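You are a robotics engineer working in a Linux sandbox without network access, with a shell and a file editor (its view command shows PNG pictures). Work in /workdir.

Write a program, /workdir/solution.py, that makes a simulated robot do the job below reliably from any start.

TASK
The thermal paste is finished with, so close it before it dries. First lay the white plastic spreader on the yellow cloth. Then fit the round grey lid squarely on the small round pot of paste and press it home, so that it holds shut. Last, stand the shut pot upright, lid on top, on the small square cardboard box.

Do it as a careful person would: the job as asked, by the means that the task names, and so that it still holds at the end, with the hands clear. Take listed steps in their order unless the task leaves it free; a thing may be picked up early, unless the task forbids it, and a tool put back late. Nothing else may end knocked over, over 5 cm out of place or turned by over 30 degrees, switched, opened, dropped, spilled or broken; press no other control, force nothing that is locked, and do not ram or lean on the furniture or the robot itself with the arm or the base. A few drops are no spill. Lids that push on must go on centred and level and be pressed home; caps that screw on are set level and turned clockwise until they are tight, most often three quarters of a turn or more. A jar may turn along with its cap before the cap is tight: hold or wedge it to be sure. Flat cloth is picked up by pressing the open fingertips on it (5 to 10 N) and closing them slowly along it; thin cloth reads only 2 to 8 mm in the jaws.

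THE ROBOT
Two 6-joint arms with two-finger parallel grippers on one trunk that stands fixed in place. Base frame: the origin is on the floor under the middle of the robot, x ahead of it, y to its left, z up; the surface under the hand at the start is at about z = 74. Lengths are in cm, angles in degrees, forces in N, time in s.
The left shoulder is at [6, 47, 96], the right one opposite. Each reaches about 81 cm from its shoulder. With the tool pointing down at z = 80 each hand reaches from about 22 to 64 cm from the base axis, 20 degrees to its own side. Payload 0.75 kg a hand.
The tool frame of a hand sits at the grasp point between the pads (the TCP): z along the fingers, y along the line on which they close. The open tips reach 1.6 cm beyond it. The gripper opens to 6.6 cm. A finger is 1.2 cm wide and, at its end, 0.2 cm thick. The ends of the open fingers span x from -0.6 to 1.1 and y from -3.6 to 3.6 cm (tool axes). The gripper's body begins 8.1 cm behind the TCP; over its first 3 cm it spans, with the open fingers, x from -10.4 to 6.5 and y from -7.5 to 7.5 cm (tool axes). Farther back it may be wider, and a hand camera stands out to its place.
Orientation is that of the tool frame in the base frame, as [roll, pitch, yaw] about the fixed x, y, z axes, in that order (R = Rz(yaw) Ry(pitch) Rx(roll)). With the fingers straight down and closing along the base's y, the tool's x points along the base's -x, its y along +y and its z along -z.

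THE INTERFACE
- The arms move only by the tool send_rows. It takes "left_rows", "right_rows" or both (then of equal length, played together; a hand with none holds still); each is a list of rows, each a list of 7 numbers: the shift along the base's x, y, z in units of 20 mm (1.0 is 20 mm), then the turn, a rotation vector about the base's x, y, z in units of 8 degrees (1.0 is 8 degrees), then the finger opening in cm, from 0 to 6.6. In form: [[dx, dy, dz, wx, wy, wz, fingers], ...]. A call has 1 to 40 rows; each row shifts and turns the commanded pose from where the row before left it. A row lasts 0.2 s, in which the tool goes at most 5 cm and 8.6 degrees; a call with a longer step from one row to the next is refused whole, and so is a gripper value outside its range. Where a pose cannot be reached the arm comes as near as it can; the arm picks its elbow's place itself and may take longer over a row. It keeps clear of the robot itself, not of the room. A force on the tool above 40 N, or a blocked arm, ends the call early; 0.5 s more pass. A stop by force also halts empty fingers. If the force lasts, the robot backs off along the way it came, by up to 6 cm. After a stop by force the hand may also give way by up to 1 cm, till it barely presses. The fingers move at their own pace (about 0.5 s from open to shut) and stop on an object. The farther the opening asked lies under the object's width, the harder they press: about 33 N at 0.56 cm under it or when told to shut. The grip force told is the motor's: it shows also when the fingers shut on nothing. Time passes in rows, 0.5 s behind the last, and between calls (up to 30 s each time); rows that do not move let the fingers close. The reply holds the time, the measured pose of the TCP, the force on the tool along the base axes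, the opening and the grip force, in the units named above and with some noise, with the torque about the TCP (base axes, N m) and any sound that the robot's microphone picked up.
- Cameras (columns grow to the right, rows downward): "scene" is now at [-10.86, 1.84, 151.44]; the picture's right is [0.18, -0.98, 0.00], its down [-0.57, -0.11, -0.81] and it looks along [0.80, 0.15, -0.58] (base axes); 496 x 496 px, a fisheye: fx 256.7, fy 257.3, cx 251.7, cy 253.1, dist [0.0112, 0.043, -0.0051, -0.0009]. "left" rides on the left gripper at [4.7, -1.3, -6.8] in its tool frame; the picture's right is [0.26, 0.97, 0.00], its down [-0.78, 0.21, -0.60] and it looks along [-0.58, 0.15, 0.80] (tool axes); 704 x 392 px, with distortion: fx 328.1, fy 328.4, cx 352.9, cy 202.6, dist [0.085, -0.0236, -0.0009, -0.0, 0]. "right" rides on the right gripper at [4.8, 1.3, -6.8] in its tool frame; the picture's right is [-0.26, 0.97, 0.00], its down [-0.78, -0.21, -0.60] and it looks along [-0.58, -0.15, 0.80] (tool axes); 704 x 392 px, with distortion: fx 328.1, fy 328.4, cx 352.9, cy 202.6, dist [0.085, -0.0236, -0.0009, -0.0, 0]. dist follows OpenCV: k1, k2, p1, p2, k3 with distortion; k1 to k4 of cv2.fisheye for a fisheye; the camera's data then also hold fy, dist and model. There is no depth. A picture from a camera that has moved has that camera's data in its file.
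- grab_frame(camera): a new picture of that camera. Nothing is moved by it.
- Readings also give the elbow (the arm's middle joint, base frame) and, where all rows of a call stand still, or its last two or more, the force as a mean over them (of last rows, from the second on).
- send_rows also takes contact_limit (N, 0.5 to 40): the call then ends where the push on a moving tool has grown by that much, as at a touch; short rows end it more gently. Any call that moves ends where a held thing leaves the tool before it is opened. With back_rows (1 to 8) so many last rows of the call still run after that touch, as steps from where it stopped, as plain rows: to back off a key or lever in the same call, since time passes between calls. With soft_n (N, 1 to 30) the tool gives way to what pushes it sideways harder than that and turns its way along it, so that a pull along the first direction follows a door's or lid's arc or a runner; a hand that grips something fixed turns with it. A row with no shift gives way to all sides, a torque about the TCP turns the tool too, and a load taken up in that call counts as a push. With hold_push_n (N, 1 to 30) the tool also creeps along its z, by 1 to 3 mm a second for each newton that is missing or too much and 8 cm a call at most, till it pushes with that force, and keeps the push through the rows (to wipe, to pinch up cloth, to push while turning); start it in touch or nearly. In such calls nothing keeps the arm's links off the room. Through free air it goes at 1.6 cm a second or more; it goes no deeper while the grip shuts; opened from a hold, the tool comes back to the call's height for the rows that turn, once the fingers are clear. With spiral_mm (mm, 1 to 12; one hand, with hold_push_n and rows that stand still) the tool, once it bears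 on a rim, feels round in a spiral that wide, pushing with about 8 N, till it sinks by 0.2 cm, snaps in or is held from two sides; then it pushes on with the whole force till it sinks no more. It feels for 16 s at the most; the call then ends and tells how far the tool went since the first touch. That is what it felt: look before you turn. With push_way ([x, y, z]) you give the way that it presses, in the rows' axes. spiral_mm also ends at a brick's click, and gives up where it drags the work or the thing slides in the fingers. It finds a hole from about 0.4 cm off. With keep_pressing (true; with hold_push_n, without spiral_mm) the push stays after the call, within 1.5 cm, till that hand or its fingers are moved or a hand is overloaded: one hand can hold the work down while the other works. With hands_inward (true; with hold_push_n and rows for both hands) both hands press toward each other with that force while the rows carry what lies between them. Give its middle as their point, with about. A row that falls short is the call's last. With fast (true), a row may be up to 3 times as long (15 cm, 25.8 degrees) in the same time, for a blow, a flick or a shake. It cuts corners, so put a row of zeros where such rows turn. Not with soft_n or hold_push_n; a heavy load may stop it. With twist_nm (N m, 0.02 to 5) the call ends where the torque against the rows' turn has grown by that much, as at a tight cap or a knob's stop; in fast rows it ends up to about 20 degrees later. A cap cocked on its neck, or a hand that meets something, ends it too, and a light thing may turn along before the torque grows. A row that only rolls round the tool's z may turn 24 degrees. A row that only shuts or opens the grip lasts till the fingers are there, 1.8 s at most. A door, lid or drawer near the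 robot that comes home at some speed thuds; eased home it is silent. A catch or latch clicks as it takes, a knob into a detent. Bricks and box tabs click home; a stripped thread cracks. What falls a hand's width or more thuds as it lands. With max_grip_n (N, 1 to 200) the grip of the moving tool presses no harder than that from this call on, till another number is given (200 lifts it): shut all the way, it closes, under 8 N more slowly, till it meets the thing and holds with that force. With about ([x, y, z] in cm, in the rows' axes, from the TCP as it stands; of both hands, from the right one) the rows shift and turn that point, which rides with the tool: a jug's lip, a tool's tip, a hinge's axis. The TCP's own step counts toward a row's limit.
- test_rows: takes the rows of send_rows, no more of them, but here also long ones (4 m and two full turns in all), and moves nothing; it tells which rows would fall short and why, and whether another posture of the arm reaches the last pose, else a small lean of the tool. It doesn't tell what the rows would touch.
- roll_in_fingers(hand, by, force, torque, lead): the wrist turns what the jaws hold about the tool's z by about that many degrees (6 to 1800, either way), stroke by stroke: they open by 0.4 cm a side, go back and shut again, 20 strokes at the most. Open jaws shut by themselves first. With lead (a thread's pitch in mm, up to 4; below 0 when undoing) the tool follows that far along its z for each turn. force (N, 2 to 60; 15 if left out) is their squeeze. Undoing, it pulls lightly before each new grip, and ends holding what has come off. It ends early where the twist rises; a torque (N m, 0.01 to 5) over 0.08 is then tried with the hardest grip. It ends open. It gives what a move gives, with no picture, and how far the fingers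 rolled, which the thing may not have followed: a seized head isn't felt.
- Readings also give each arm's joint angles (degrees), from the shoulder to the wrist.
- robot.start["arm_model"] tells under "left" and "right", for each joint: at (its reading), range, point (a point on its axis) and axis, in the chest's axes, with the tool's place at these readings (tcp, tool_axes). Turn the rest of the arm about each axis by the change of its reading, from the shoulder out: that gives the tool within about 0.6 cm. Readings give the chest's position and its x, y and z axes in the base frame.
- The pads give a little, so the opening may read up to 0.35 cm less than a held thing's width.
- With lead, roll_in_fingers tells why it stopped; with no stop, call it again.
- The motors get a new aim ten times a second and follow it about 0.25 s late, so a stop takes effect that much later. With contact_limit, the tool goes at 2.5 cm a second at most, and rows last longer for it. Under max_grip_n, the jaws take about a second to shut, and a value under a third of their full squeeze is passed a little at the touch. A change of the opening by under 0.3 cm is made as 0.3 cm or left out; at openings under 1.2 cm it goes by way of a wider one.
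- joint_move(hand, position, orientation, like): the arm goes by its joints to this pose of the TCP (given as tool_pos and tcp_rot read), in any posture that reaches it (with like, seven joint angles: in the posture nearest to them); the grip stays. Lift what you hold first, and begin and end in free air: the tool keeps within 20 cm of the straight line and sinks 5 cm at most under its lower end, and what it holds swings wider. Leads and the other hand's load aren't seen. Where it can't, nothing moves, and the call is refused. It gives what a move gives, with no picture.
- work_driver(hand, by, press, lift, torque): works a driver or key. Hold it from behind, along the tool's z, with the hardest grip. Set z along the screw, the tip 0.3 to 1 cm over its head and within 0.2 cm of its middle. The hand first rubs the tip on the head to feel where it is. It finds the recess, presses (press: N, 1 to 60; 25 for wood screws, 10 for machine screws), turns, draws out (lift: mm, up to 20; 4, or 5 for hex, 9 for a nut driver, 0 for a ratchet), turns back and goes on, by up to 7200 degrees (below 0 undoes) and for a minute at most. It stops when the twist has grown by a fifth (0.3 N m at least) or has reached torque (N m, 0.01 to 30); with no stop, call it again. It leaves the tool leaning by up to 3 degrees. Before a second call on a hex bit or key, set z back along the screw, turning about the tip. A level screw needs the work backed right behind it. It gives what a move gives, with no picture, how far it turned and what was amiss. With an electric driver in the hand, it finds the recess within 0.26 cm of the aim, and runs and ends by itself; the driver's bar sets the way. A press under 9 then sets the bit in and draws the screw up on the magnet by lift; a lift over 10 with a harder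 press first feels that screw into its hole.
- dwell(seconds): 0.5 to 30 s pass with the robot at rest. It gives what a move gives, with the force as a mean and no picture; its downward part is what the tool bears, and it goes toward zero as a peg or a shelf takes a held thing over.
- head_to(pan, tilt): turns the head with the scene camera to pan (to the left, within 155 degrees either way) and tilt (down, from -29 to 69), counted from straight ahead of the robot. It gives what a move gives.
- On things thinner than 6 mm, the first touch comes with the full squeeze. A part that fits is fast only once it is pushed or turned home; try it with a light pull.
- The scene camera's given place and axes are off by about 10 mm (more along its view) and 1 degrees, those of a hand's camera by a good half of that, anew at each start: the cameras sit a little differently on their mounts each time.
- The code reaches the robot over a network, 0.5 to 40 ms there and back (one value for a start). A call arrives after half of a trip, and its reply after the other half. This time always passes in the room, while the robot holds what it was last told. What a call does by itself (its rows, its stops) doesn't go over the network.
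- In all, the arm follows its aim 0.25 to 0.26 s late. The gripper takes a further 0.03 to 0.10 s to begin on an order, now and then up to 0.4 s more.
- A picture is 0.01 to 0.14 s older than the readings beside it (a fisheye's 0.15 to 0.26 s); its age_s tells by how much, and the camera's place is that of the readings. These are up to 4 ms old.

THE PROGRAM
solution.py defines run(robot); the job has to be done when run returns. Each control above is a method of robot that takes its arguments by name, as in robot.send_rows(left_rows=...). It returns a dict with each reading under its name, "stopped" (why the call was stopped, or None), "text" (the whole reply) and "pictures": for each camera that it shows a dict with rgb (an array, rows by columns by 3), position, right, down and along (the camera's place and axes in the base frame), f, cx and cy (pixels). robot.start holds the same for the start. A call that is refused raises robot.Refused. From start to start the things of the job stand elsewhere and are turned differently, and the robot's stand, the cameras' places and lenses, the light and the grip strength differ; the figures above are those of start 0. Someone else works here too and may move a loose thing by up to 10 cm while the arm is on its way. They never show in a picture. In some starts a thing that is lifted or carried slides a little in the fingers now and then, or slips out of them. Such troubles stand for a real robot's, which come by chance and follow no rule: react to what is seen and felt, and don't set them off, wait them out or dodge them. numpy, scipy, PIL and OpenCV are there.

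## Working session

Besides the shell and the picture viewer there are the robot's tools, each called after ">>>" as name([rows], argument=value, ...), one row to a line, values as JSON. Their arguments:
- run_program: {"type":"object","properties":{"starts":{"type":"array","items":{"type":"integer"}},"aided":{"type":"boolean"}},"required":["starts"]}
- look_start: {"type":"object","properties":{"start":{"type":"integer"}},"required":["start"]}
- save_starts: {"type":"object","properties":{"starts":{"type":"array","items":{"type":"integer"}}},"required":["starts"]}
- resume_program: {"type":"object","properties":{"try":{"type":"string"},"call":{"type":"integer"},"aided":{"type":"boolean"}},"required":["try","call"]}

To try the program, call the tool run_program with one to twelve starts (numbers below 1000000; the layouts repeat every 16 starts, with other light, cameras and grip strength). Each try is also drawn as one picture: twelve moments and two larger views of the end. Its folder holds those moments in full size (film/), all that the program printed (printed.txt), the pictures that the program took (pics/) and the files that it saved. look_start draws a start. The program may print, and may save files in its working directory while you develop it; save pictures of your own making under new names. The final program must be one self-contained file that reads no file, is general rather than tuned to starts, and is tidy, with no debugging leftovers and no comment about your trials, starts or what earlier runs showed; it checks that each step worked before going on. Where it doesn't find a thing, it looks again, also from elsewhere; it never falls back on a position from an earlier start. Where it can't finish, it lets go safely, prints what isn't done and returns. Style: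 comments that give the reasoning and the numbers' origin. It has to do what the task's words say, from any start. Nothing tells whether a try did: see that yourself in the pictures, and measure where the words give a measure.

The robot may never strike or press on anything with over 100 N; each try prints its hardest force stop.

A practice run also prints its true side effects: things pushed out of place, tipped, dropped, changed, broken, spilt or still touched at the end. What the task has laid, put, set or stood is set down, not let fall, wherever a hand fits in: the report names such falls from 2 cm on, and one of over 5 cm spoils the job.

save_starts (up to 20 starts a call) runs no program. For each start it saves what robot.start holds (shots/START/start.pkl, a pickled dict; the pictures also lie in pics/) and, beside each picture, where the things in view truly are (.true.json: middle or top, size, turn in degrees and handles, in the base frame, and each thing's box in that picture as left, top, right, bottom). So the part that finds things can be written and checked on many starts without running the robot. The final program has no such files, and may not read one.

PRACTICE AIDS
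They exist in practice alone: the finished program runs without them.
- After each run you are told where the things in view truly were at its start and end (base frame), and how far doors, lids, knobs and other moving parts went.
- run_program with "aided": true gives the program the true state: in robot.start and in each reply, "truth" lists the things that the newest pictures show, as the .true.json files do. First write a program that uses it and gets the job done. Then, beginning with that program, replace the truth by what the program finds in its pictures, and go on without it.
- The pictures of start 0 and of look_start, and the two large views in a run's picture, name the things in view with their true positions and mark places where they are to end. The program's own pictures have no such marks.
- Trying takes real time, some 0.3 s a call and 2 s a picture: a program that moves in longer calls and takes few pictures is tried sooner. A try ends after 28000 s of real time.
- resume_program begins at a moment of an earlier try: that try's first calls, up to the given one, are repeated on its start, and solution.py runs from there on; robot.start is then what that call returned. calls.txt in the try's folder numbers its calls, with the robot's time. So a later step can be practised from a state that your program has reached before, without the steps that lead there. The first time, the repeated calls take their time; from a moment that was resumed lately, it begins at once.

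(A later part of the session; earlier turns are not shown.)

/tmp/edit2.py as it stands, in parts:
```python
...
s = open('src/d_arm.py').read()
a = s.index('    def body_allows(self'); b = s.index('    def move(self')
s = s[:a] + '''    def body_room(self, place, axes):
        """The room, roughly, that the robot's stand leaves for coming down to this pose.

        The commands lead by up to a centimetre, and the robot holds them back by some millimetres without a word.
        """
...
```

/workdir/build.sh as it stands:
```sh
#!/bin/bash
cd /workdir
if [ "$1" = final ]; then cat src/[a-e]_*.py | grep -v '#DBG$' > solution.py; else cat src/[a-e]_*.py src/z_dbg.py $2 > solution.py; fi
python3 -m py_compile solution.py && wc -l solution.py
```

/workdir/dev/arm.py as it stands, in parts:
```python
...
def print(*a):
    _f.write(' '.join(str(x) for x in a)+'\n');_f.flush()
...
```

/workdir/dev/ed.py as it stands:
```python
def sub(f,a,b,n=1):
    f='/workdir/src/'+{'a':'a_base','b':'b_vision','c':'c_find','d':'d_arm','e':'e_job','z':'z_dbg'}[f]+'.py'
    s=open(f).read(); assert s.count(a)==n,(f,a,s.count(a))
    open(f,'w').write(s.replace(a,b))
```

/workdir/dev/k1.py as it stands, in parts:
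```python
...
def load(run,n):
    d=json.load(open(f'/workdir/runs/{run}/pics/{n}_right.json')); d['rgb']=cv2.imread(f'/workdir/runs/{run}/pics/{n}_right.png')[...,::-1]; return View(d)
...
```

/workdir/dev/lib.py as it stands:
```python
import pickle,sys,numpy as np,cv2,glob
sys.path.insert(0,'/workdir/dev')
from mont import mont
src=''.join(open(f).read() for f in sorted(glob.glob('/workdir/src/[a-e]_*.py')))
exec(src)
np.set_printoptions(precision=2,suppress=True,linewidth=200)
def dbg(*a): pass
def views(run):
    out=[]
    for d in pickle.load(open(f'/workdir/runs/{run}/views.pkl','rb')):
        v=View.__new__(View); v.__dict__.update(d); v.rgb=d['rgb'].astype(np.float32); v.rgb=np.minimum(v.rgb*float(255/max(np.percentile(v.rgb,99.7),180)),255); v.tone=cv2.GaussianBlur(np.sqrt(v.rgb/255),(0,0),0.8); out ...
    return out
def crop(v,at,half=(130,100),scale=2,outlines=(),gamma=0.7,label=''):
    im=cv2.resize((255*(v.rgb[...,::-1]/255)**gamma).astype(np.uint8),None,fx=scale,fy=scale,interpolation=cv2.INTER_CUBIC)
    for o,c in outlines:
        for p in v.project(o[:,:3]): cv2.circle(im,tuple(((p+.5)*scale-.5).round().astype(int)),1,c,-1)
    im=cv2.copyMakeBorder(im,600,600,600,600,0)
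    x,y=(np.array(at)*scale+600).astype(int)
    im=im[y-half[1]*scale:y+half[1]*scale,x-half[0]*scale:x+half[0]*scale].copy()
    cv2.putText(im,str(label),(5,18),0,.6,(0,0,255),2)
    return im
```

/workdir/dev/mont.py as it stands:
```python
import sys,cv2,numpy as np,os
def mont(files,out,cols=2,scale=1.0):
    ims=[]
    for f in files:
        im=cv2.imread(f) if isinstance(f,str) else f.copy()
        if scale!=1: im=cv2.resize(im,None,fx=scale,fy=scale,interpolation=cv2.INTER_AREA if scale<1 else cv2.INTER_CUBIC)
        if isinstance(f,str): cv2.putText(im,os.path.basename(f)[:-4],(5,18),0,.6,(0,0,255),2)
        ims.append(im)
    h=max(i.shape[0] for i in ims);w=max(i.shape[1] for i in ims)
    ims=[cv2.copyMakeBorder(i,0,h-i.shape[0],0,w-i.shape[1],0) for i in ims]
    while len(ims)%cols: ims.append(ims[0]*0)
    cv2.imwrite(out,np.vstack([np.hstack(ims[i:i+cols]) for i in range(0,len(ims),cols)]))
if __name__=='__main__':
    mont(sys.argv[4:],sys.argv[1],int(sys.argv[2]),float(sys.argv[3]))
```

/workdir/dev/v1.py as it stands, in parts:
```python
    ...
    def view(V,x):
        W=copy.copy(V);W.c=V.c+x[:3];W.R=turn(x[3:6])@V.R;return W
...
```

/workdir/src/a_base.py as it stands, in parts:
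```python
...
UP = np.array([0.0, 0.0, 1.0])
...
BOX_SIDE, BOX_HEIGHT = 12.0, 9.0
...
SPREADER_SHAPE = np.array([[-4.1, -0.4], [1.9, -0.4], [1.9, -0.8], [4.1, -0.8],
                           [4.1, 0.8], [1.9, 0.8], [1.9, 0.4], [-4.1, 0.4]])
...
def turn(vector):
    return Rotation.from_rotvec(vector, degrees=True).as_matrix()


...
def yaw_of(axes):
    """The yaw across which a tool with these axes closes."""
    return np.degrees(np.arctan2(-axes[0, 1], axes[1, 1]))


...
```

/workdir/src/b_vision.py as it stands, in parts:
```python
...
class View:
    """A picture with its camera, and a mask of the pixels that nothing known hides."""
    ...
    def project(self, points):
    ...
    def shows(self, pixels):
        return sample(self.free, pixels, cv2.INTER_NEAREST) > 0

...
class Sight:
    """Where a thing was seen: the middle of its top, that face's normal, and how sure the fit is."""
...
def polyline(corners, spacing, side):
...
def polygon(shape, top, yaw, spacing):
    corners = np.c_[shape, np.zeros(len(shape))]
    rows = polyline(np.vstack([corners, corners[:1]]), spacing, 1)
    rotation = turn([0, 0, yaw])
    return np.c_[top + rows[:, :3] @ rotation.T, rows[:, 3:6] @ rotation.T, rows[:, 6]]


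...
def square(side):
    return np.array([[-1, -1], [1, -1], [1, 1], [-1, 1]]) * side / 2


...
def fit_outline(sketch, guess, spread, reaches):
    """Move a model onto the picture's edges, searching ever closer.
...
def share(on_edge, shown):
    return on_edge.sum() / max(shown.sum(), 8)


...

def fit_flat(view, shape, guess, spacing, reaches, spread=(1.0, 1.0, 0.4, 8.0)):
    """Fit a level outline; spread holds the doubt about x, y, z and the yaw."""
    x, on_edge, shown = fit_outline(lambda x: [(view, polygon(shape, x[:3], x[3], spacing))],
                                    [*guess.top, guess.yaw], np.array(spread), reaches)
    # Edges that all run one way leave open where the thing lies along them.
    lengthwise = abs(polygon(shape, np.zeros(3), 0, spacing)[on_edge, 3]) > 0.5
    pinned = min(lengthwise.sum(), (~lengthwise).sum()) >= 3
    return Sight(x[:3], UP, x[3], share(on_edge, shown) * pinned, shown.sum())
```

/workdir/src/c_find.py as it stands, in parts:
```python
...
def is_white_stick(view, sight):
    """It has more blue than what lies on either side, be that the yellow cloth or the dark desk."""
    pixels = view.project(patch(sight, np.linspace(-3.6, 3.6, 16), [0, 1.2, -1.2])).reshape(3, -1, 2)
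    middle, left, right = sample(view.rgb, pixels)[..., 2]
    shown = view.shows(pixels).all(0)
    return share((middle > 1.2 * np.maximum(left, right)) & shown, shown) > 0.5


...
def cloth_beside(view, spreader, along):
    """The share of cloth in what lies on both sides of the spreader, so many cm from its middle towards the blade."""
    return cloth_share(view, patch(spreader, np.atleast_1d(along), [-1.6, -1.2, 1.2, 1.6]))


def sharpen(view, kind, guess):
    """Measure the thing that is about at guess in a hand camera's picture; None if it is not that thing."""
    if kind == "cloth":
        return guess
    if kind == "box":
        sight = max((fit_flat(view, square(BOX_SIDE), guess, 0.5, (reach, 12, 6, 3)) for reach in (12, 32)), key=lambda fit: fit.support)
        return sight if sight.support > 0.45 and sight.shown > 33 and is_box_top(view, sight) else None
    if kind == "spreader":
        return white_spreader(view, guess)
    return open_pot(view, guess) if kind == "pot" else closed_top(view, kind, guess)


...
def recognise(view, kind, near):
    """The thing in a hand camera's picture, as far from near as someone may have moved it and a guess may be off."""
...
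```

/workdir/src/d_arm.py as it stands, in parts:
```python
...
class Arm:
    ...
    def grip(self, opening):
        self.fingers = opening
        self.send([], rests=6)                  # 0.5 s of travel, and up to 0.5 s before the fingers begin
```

View /tmp/a.png

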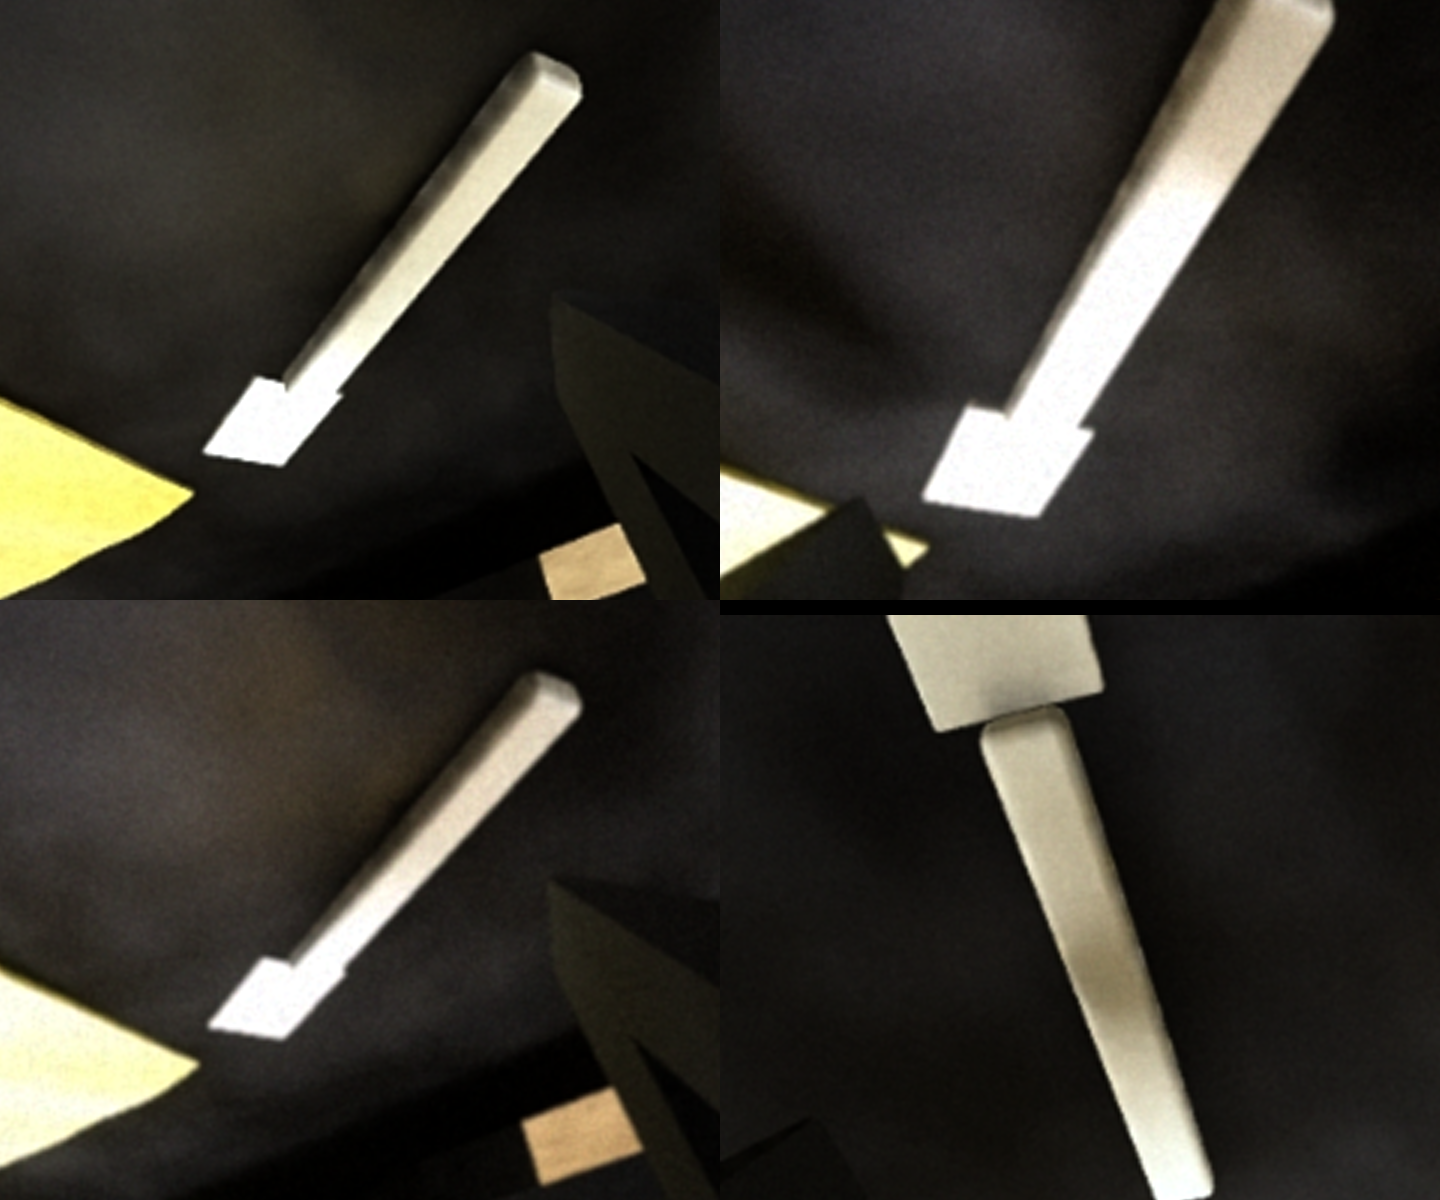

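```bash
cd /workdir && cat > dev/s5.py <<'EOF'
from lib import *
import lib, re, os
data=[]
for run in sorted(os.listdir('/workdir/runs')):
    if not run.startswith(('019','020','022','034','035')) or not os.path.exists(f'/workdir/runs/{run}/views.pkl'): continue
    V=None; last=None
    for l in open(f'/workdir/runs/{run}/dbg.txt'):
        m=re.search(r'pic (\d+)',l)
        if m: n=int(m[1])
        m=re.search(r'saw spreader \[(.*?)\] yaw (\S+) .* s (\S+) .*Tspr',l)
        if m:
            V=V or views(run); last=Sight(np.array(m[1].split(),float),UP,float(m[2]))
            data.append((run,n,V[n],last,float(m[3])))
        if 'check failed spreader' in l and run>'034' and data[-1][1]!=n: data.append((run,n,V[n],Sight(last.top+[-1,-.6,0],UP,last.yaw),0))
pickle.dump([(r,n,vars(v),vars(s),q) for r,n,v,s,q in data],open('/tmp/sp.pkl','wb'))
print(len(data))
def fit(view,guess,d,e,w,reaches):
    shape=SPREADER_SHAPE.copy(); shape[[0,1,6,7],1]*=w/0.4
    base=polygon(shape,np.zeros(3),0,0.2); blade=base[:,0]>1.89
    g=polygon(shape,guess.top,guess.yaw,0.2); out=np.cross(g[:,3:6],UP); near=((view.place-g[:,:3])*out).sum(1)>0
    dz=np.where(blade,-d,np.where(near,-e,0))
    def sk(x):
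        o=polygon(shape,x[:3],x[3],0.2); o[:,2]+=dz; return [(view,o)]
    x,on,shown=fit_outline(sk,[*guess.top,guess.yaw],np.array((1,1,.4,8.)),reaches)
    return Sight(x[:3],UP,x[3],share(on,shown),shown.sum())
for d,e,w in ((0,0,.4),(.2,0,.4),(.3,0,.4),(.4,0,.4),(.3,.15,.4),(.3,.3,.4),(.2,.15,.4),(.3,.3,.37),(.3,.15,.37)):
    S=np.array([max((fit(v,s,d,e,w,(r,12,6,3)) for r in (12,28)),key=lambda f:f.support).support for _,_,v,s,_ in data[::1]])
    k=np.array([r>'034' for r,*_ in data]); q=np.array([x[4] for x in data])
    print(d,e,w,'normal %.3f min %.2f <.7: %d'%(S[~k].mean(),S[~k].min(),(S[~k]<.7).sum()),'| hard %.3f'%S[k&(q<.72)].mean(),np.sort(S[k&(q<.72)])[:8],flush=True)
EOF
cd dev && timeout 560 python3 s5.py
```

```text
192
0 0 0.4 normal 0.917 min 0.60 <.7: 2 | hard 0.606 [0.44 0.45 0.46 0.46 0.47 0.48 0.54 0.56]
0.2 0 0.4 normal 0.953 min 0.64 <.7: 2 | hard 0.771 [0.55 0.63 0.66 0.68 0.68 0.72 0.72 0.73]
0.3 0 0.4 normal 0.950 min 0.65 <.7: 2 | hard 0.854 [0.44 0.6  0.71 0.82 0.82 0.83 0.83 0.85]
0.4 0 0.4 normal 0.942 min 0.62 <.7: 2 | hard 0.802 [0.64 0.67 0.71 0.74 0.76 0.76 0.77 0.78]
0.3 0.15 0.4 normal 0.963 min 0.66 <.7: 2 | hard 0.688 [0.48 0.5  0.56 0.56 0.6  0.61 0.62 0.62]
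0.3 0.3 0.4 normal 0.948 min 0.65 <.7: 2 | hard 0.911 [0.76 0.82 0.83 0.85 0.85 0.86 0.87 0.89]
0.2 0.15 0.4 normal 0.960 min 0.62 <.7: 2 | hard 0.674 [0.43 0.53 0.57 0.59 0.6  0.61 0.62 0.63]
0.3 0.3 0.37 normal 0.931 min 0.62 <.7: 2 | hard 0.720 [0.5  0.55 0.6  0.64 0.64 0.66 0.66 0.67]
0.3 0.15 0.37 normal 0.906 min 0.63 <.7: 4 | hard 0.786 [0.62 0.66 0.67 0.67 0.69 0.7  0.71 0.72]
```

```bash
cd /workdir && cat > /tmp/edit5.py <<'EOF'
import sys, re; sys.path.insert(0, 'dev')
from ed import sub
sub('a', '''SPREADER_SHAPE = np.array([[-4.1, -0.4], [1.9, -0.4], [1.9, -0.8], [4.1, -0.8],
                           [4.1, 0.8], [1.9, 0.8], [1.9, 0.4], [-4.1, 0.4]])
''', '''# The spreader's corners, from the middle of its top. The handle is 0.5 cm thick, and the thin blade lies lower.
SPREADER_SHAPE = np.array([[-4.1, -0.4, 0], [1.9, -0.4, 0], [1.9, -0.8, -0.3], [4.1, -0.8, -0.3],
                           [4.1, 0.8, -0.3], [1.9, 0.8, -0.3], [1.9, 0.4, 0], [-4.1, 0.4, 0]])
''')
sub('b', '''def polygon(shape, top, yaw, spacing):
    corners = np.c_[shape, np.zeros(len(shape))]
    rows''', '''def polygon(corners, top, yaw, spacing):
    rows''')
sub('b', 'np.array([[-1, -1], [1, -1], [1, 1], [-1, 1]]) * side / 2', 'np.array([[-1, -1, 0], [1, -1, 0], [1, 1, 0], [-1, 1, 0]]) * side / 2')
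EOF
python3 /tmp/edit5.py; grep -n "square(\|SPREADER_SHAPE" src/*.py | cut -c1-120; cat > dev/s6.py <<'EOF'
from lib import *
D=pickle.load(open('/tmp/sp.pkl','rb')); out=[]
for r,n,vv,ss,q in D:
    v=View.__new__(View); v.__dict__.update(vv); s=Sight(**ss)
    f=sharpen(v,'spreader',s)
    if not f: print('none',r,n,q); continue
    d=(f.top-s.top); dist=np.linalg.norm(v.place-s.top)
    if np.linalg.norm(d[:2])>.5 or f.support<.7: print(r,n,q,d,'%.2f'%f.support, round(f.yaw-s.yaw))
    if q>.7: out.append([dist,*(d@turn([0,0,yaw_of(v.tool)])),f.support,q])
out=np.array(out)
for lo,hi in ((0,13),(13,17),(17,40)):
    k=(out[:,0]>lo)&(out[:,0]<=hi); print(k.sum(),out[k].mean(0),out[k].std(0))
EOF
cd dev; python3 s6.py
```

```text
src/a_base.py:33:SPREADER_SHAPE = np.array([[-4.1, -0.4, 0], [1.9, -0.4, 0], [1.9, -0.8, -0.3], [4.1, -0.8, -0.3],
src/b_vision.py:103:def square(side):
src/c_find.py:4:        return yellow_square(view)
src/c_find.py:6:        sights = match_shape(view, polygon(square(BOX_SIDE), np.zeros(3), 0, 0.5), TABLE + BOX_HEIGHT, 2
src/c_find.py:9:        sights = match_shape(view, polygon(SPREADER_SHAPE, np.zeros(3), 0, 0.25), TABLE + 0.3, 6, range(
src/c_find.py:30:def yellow_square(view):
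src/c_find.py:87:        sight = max((fit_flat(view, square(BOX_SIDE), guess, 0.5, (reach, 12, 6, 3)) for reach in (12, 
src/c_find.py:99:        fits = [fit_flat(view, SPREADER_SHAPE, start, 0.2, (reach, 12, 6, 3)) for reach in (12, 28)]
src/c_find.py:102:            blade = fit_flat(view, SPREADER_SHAPE[1:7], sight, 0.2, (4, 2), (0.2, 0.2, 0.3, 3.0))
none 019_start31 4 0.63
none 020_start32 7 0.98
020_start36 7 0.66 [-1.04 -2.08  0.28] 0.94 180
none 020_start42 5 0.89
none 022_start63 5 0.97
022_start64 4 0.84 [ 0.3  -0.41  0.5 ] 0.92 1
022_start64 5 0.84 [-0.24  0.46 -0.  ] 0.91 0
none 022_start79 5 0.99
none 022_start95 5 1.0
022_start96 5 0.76 [-0.29  0.59 -0.14] 0.92 0
034_start16 7 0.65 [ 1.55 -1.7   1.16] 0.72 180
none 034_start16 10 0.92
034_start32 4 0.8 [-0.31  0.56 -0.03] 0.89 1
035_start16 6 0.65 [-0.48  2.11  0.62] 0.78 180
035_start48 5 0.67 [ 0.85 -0.77  1.  ] 0.66 0
035_start48 7 0.6 [-0.79  0.13 -0.19] 0.85 0
035_start48 8 0.79 [-0.5   0.38 -0.13] 0.78 0
45 [11.24  0.13 -0.01  0.03  0.94  0.9 ] [1.08 0.18 0.06 0.15 0.04 0.06]
55 [14.42  0.03  0.    0.18  0.94  0.95] [0.84 0.18 0.02 0.17 0.03 0.06]
61 [19.1  -0.03  0.02  0.22  0.95  0.89] [0.67 0.06 0.04 0.15 0.04 0.07]
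```

```bash
cd /workdir && cat > dev/s7.py <<'EOF'
from lib import *
D=pickle.load(open('/tmp/sp.pkl','rb')); ims=[]
for r,n,vv,ss,q in D:
    if (r,n) not in (('020_start32',7),('020_start42',5),('022_start63',5),('022_start79',5),('022_start95',5),('034_start16',10),('034_start16',7),('035_start48',5)): continue
    v=View.__new__(View); v.__dict__.update(vv); s=Sight(**ss)
    fits = [fit_flat(v, SPREADER_SHAPE, s, 0.2, (reach, 12, 6, 3)) for reach in (12, 28)]
    f=max(fits,key=lambda f:f.support); b=fit_flat(v, SPREADER_SHAPE[1:7], f, 0.2, (4, 2), (0.2, 0.2, 0.3, 3.0))
    print(r,n,[(round(f.support,2),f.shown) for f in fits],is_white_stick(v,f),round(b.support,2),b.shown)
    ims.append(crop(v,v.project(f.top),half=(90,130),scale=2,outlines=[(polygon(SPREADER_SHAPE,f.top,f.yaw,.2),(0,0,255))],label=r[4:]))
cv2.imwrite('/tmp/a.png',np.vstack([np.hstack(ims[:4]),np.hstack(ims[4:])]))
EOF
cd dev; python3 s7.py
```

```text
020_start32 7 [(np.float64(0.86), np.int64(63)), (np.float64(0.87), np.int64(63))] False 0.74 38
020_start42 5 [(np.float64(0.0), np.int64(72)), (np.float64(0.0), np.int64(72))] True 0.64 11
022_start63 5 [(np.float64(0.0), np.int64(74)), (np.float64(0.0), np.int64(74))] True 0.71 14
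022_start79 5 [(np.float64(0.0), np.int64(78)), (np.float64(0.0), np.int64(78))] True 0.78 18
022_start95 5 [(np.float64(0.0), np.int64(71)), (np.float64(0.0), np.int64(71))] True 0.0 11
034_start16 7 [(np.float64(0.79), np.int64(78)), (np.float64(0.81), np.int64(78))] True 0.55 38
034_start16 10 [(np.float64(0.0), np.int64(74)), (np.float64(0.0), np.int64(74))] True 0.0 14
035_start48 5 [(np.float64(0.66), np.int64(88)), (np.float64(0.62), np.int64(91))] True 0.79 38
```

View /tmp/a.png

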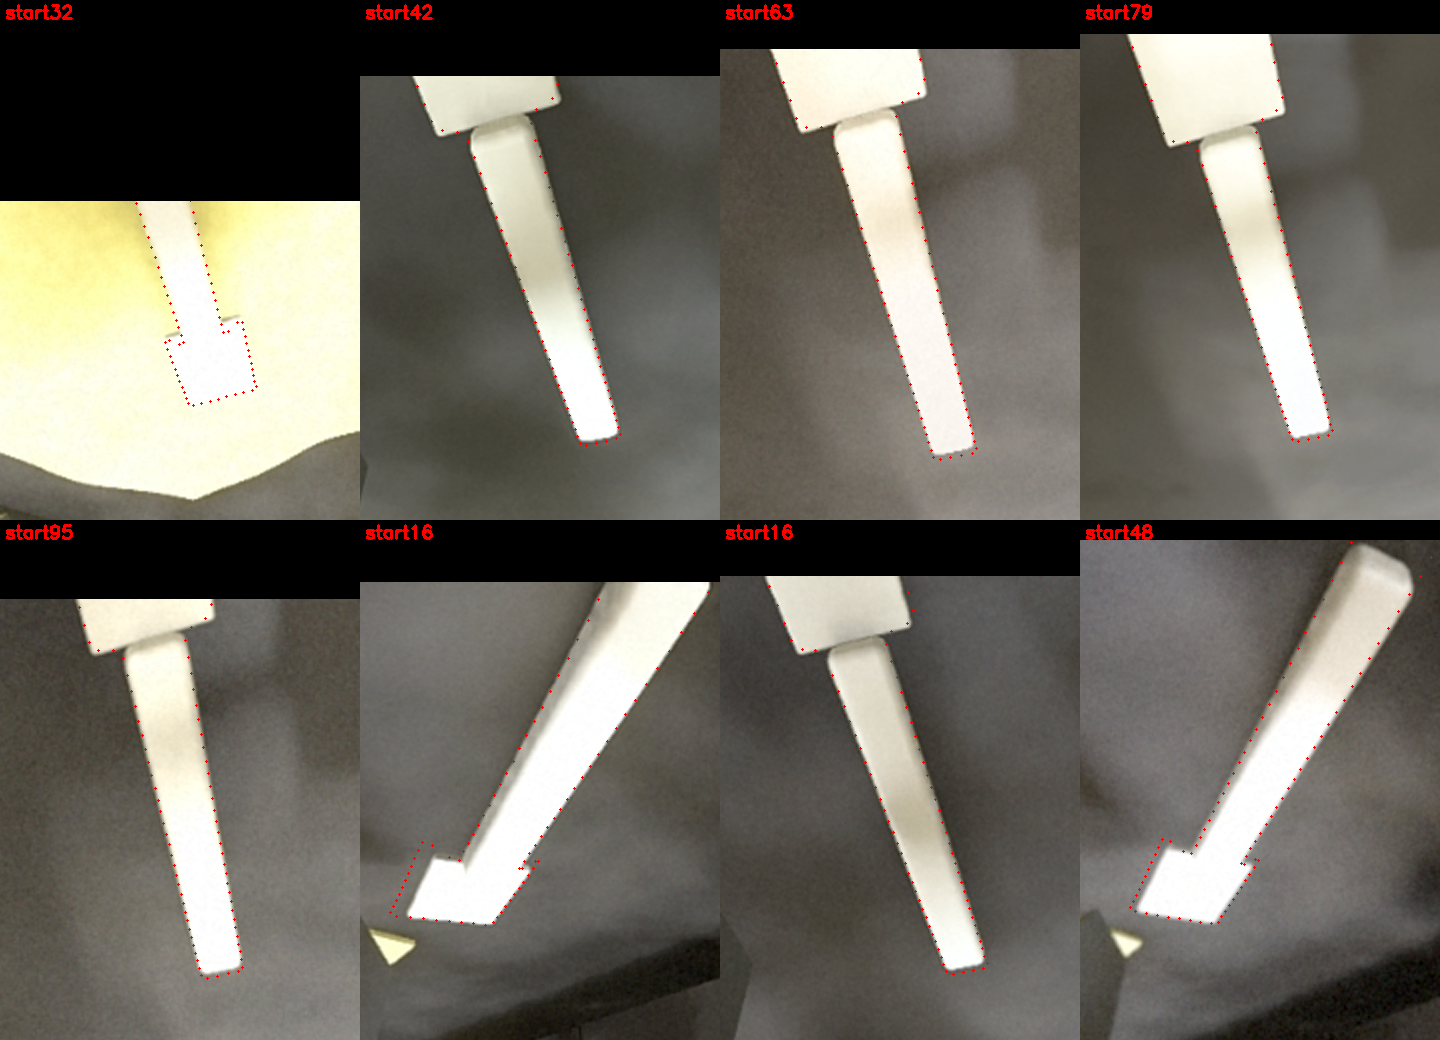

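```bash
cd /workdir && cat > /tmp/edit6.py <<'EOF'
import sys, re; sys.path.insert(0, 'dev')
from ed import sub
sub('a', '''# The spreader's corners, from the middle of its top. The handle is 0.5 cm thick, and the thin blade lies lower.
SPREADER_SHAPE = np.array([[-4.1, -0.4, 0], [1.9, -0.4, 0], [1.9, -0.8, -0.3], [4.1, -0.8, -0.3],
                           [4.1, 0.8, -0.3], [1.9, 0.8, -0.3], [1.9, 0.4, 0], [-4.1, 0.4, 0]])
''', '''SPREADER_SHAPE = np.array([[-4.1, -0.4], [1.9, -0.4], [1.9, -0.8], [4.1, -0.8],
                           [4.1, 0.8], [1.9, 0.8], [1.9, 0.4], [-4.1, 0.4]])
''')
sub('b', '''def polygon(corners, top, yaw, spacing):
    rows = polyline(np.vstack([corners, corners[:1]]), spacing, 1)
    rotation = turn([0, 0, yaw])
    return np.c_[top + rows[:, :3] @ rotation.T, rows[:, 3:6] @ rotation.T, rows[:, 6]]
''', '''def polygon(shape, spacing):
    corners = np.c_[shape, np.zeros(len(shape))]
    return polyline(np.vstack([corners, corners[:1]]), spacing, 1)


def placed(outline, top, yaw):
    rotation = turn([0, 0, yaw])
    return np.c_[top + outline[:, :3] @ rotation.T, outline[:, 3:6] @ rotation.T, outline[:, 6]]
''')
sub('b', 'np.array([[-1, -1, 0], [1, -1, 0], [1, 1, 0], [-1, 1, 0]]) * side / 2', 'np.array([[-1, -1], [1, -1], [1, 1], [-1, 1]]) * side / 2')
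sub('b', '''def fit_flat(view, shape, guess, spacing, reaches, spread=(1.0, 1.0, 0.4, 8.0)):''', '''def fit_flat(view, outline, guess, reaches, spread=(1.0, 1.0, 0.4, 8.0)):''')
sub('b', '[(view, polygon(shape, x[:3], x[3], spacing))],', '[(view, placed(outline, x[:3], x[3]))],')
sub('b', 'abs(polygon(shape, np.zeros(3), 0, spacing)[on_edge, 3])', 'abs(outline[on_edge, 3])')
sub('c', 'polygon(square(BOX_SIDE), np.zeros(3), 0, 0.5)', 'polygon(square(BOX_SIDE), 0.5)')
sub('c', 'polygon(SPREADER_SHAPE, np.zeros(3), 0, 0.25)', 'polygon(SPREADER_SHAPE, 0.25)')
sub('c', '''        sight = max((fit_flat(view, square(BOX_SIDE), guess, 0.5, (reach, 12, 6, 3)) for reach in (12, 32)), key=lambda fit: fit.support)
''', '''        fits = [fit_flat(view, polygon(square(BOX_SIDE), 0.5), guess, (reach, 12, 6, 3)) for reach in (12, 32)]
        sight = max(fits, key=lambda fit: fit.support)
''')
sub('c', '''        fits = [fit_flat(view, SPREADER_SHAPE, start, 0.2, (reach, 12, 6, 3)) for reach in (12, 28)]
''', '''        # The thin blade lies 0.3 cm under the handle's top, and so does the outline where the handle's side shows.
        outline = polygon(SPREADER_SHAPE, 0.2)
        rows, of_blade = placed(outline, start.top, start.yaw), outline[:, 0] > 1.85
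        outline[of_blade | (((view.place - rows[:, :3]) * np.cross(rows[:, 3:6], UP)).sum(1) > 0), 2] = -0.3
        fits = [fit_flat(view, outline, start, (reach, 12, 6, 3)) for reach in (12, 28)]
''')
sub('c', '''            blade = fit_flat(view, SPREADER_SHAPE[1:7], sight, 0.2, (4, 2), (0.2, 0.2, 0.3, 3.0))
            if blade.shown < 30:''', '''            blade = fit_flat(view, outline[of_blade], sight, (4, 2), (0.2, 0.2, 0.3, 3.0))
            if blade.shown < 27:''')
sub('c', '''    return share((middle > 1.2 * np.maximum(left, right)) & shown, shown) > 0.5
''', '''    beside = np.maximum(left, right)
    # A fifth more, or, where the cloth glares, a good part of what is left up to saturation.
    return share((middle - beside > np.minimum(0.2 * beside, 0.4 * (255 - beside))) & shown, shown) > 0.5
''')
EOF
python3 /tmp/edit6.py; cd dev; python3 s6.py; python3 s3.py
```

```text
none 019_start31 4 0.63
020_start36 7 0.66 [-1.   -2.02  0.2 ] 0.91 180
020_start39 4 0.88 [ 0.6  -0.38 -0.31] 0.99 0
020_start39 5 0.78 [ 0.48 -0.32 -0.19] 0.99 0
022_start64 5 0.84 [-0.36  0.77 -0.17] 0.96 0
022_start96 5 0.76 [-0.36  0.83 -0.3 ] 0.99 0
none 034_start16 12 0.94
034_start32 4 0.8 [-0.65  1.06 -0.31] 0.96 0
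034_start32 5 0.86 [-0.39  0.77 -0.14] 0.98 0
034_start32 8 0.87 [-0.21  0.47 -0.15] 0.99 0
034_start48 6 0.62 [-0.43  0.56 -0.02] 0.82 2
035_start16 6 0.65 [-0.6   2.23  0.52] 0.97 180
035_start32 8 0.82 [-0.42  0.44 -0.25] 0.98 0
035_start48 8 0.79 [-1.47  0.79 -0.78] 0.87 -1
50 [11.14  0.29 -0.05 -0.13  0.96  0.91] [1.08 0.27 0.1  0.19 0.04 0.06]
55 [14.42  0.16 -0.01  0.07  0.96  0.95] [0.84 0.2  0.03 0.2  0.04 0.06]
61 [19.1   0.03  0.01  0.12  0.93  0.89] [0.67 0.04 0.03 0.14 0.06 0.07]
019_start29 5 [ 37.53 -21.02  75.02] 0.87 Sight(top=array([ 38.15, -21.34,  74.5 ]), normal=array([0., 0., 1.]), yaw=np.float64(163.14581867337733), support=np.float64(0.9315068493150684), shown=np.int64(73))
020_start36 7 [29.58  5.62 74.23] 0.66 Sight(top=array([28.58,  3.6 , 74.43]), normal=array([0., 0., 1.]), yaw=np.float64(603.9522607081768), support=np.float64(0.9253731343283582), shown=np.int64(67))
020_start39 4 [ 31.01 -11.49  74.38] 0.88 Sight(top=array([ 31.61, -11.87,  74.07]), normal=array([0., 0., 1.]), yaw=np.float64(331.7513908413873), support=np.float64(0.9897959183673469), shown=np.int64(98))
020_start39 5 [ 31.25 -11.45  74.51] 0.78 Sight(top=array([ 31.73, -11.77,  74.32]), normal=array([0., 0., 1.]), yaw=np.float64(331.75284193035765), support=np.float64(0.9795918367346939), shown=np.int64(98))
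020_start40 5 [ 37.29 -10.21  75.08] 0.85 Sight(top=array([37.67, -9.89, 74.88]), normal=array([0., 0., 1.]), yaw=np.float64(47.0437224140424), support=np.float64(0.9325842696629213), shown=np.int64(89))
021_start48 5 [ 23.84 -14.64  74.44] 0.79 Sight(top=array([ 23.6 , -14.08,  74.29]), normal=array([0., 0., 1.]), yaw=np.float64(118.79762713321284), support=np.float64(0.9897959183673469), shown=np.int64(98))
022_start64 5 [ 23.8  -15.01  74.58] 0.84 Sight(top=array([ 23.44, -14.26,  74.42]), normal=array([0., 0., 1.]), yaw=np.float64(118.80808832452504), support=np.float64(0.9587628865979382), shown=np.int64(97))
022_start96 5 [ 24.17 -14.81  74.59] 0.76 Sight(top=array([ 23.81, -13.99,  74.29]), normal=array([0., 0., 1.]), yaw=np.float64(118.90765514838232), support=np.float64(0.9897959183673469), shown=np.int64(98))
8 175 41
14 1 [(0, array([ 16.7, -10.1,  75.1]), 287, np.float64(0.82))]
```

```bash
cd /workdir && cat > dev/s7.py <<'EOF'
from lib import *
D=pickle.load(open('/tmp/sp.pkl','rb')); ims=[]
for r,n,vv,ss,q in D:
    if (r,n) not in (('019_start31',4),('034_start16',12),('035_start48',8)): continue
    v=View.__new__(View); v.__dict__.update(vv); s=Sight(**ss)
    outline = polygon(SPREADER_SHAPE, 0.2)
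    rows, of_blade = placed(outline, s.top, s.yaw), outline[:, 0] > 1.85
    outline[of_blade | (((v.place - rows[:, :3]) * np.cross(rows[:, 3:6], UP)).sum(1) > 0), 2] = -0.3
    fits = [fit_flat(v, outline, s, (reach, 12, 6, 3)) for reach in (12, 28)]
    f=max(fits,key=lambda f:f.support); b=fit_flat(v, outline[of_blade], f, (4, 2), (0.2, 0.2, 0.3, 3.0))
    print(r,n,[(round(f.support,2),f.shown) for f in fits],is_white_stick(v,f),round(b.support,2),b.shown, recognise(v,'spreader',s.top))
    ims.append(crop(v,v.project(f.top),half=(110,130),scale=2,outlines=[(placed(outline,f.top,f.yaw),(0,0,255))],label=r[4:]))
cv2.imwrite('/tmp/a.png',np.hstack(ims))
EOF
cd dev; python3 s7.py
```

```text
019_start31 4 [(np.float64(0.65), np.int64(72)), (np.float64(0.64), np.int64(72))] True 0.41 34 Sight(top=array([ 29.98, -20.75,  74.22]), normal=array([0., 0., 1.]), yaw=np.float64(178.1832074142306), support=np.float64(1.0), shown=np.int64(64))
034_start16 12 [(np.float64(0.0), np.int64(66)), (np.float64(0.0), np.int64(66))] True 0.0 3 Sight(top=array([33.08, -2.44, 73.71]), normal=array([0., 0., 1.]), yaw=np.float64(240.3058370860804), support=np.float64(0.9014084507042254), shown=np.int64(71))
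035_start48 8 [(np.float64(0.86), np.int64(98)), (np.float64(0.87), np.int64(98))] True 0.91 34 Sight(top=array([ 23.29, -15.27,  74.24]), normal=array([0., 0., 1.]), yaw=np.float64(136.33367262852514), support=np.float64(0.8775510204081632), shown=np.int64(98))
```

View /tmp/a.png

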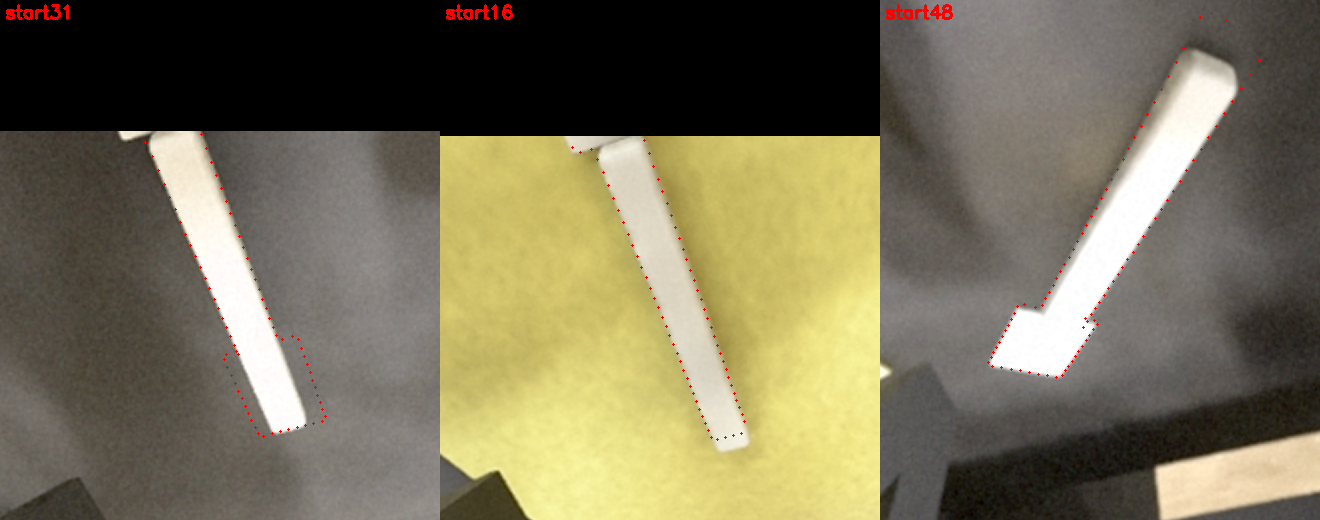

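```bash
cd /workdir && cat > /tmp/edit7.py <<'EOF'
import sys, re; sys.path.insert(0, 'dev')
from ed import sub
sub('e', '''        over_cloth = cloth_beside(self.view, spreader, way[2]) > 0
''', '''        over_cloth, cornered = cloth_beside(self.view, spreader, way[2]) > 0, way[1] not in leans
''')
sub('e', 'self.arm.grip(2.0 if over_cloth else 2.8)', 'self.arm.grip(3.8 if cornered else 2.0 if over_cloth else 2.8)')
sub('e', '''        if way[1] not in leans:
''', '''        if cornered:
''')
EOF
python3 /tmp/edit7.py; ./build.sh; rm -f dev/scen/*
```

```text
1493 solution.py
```

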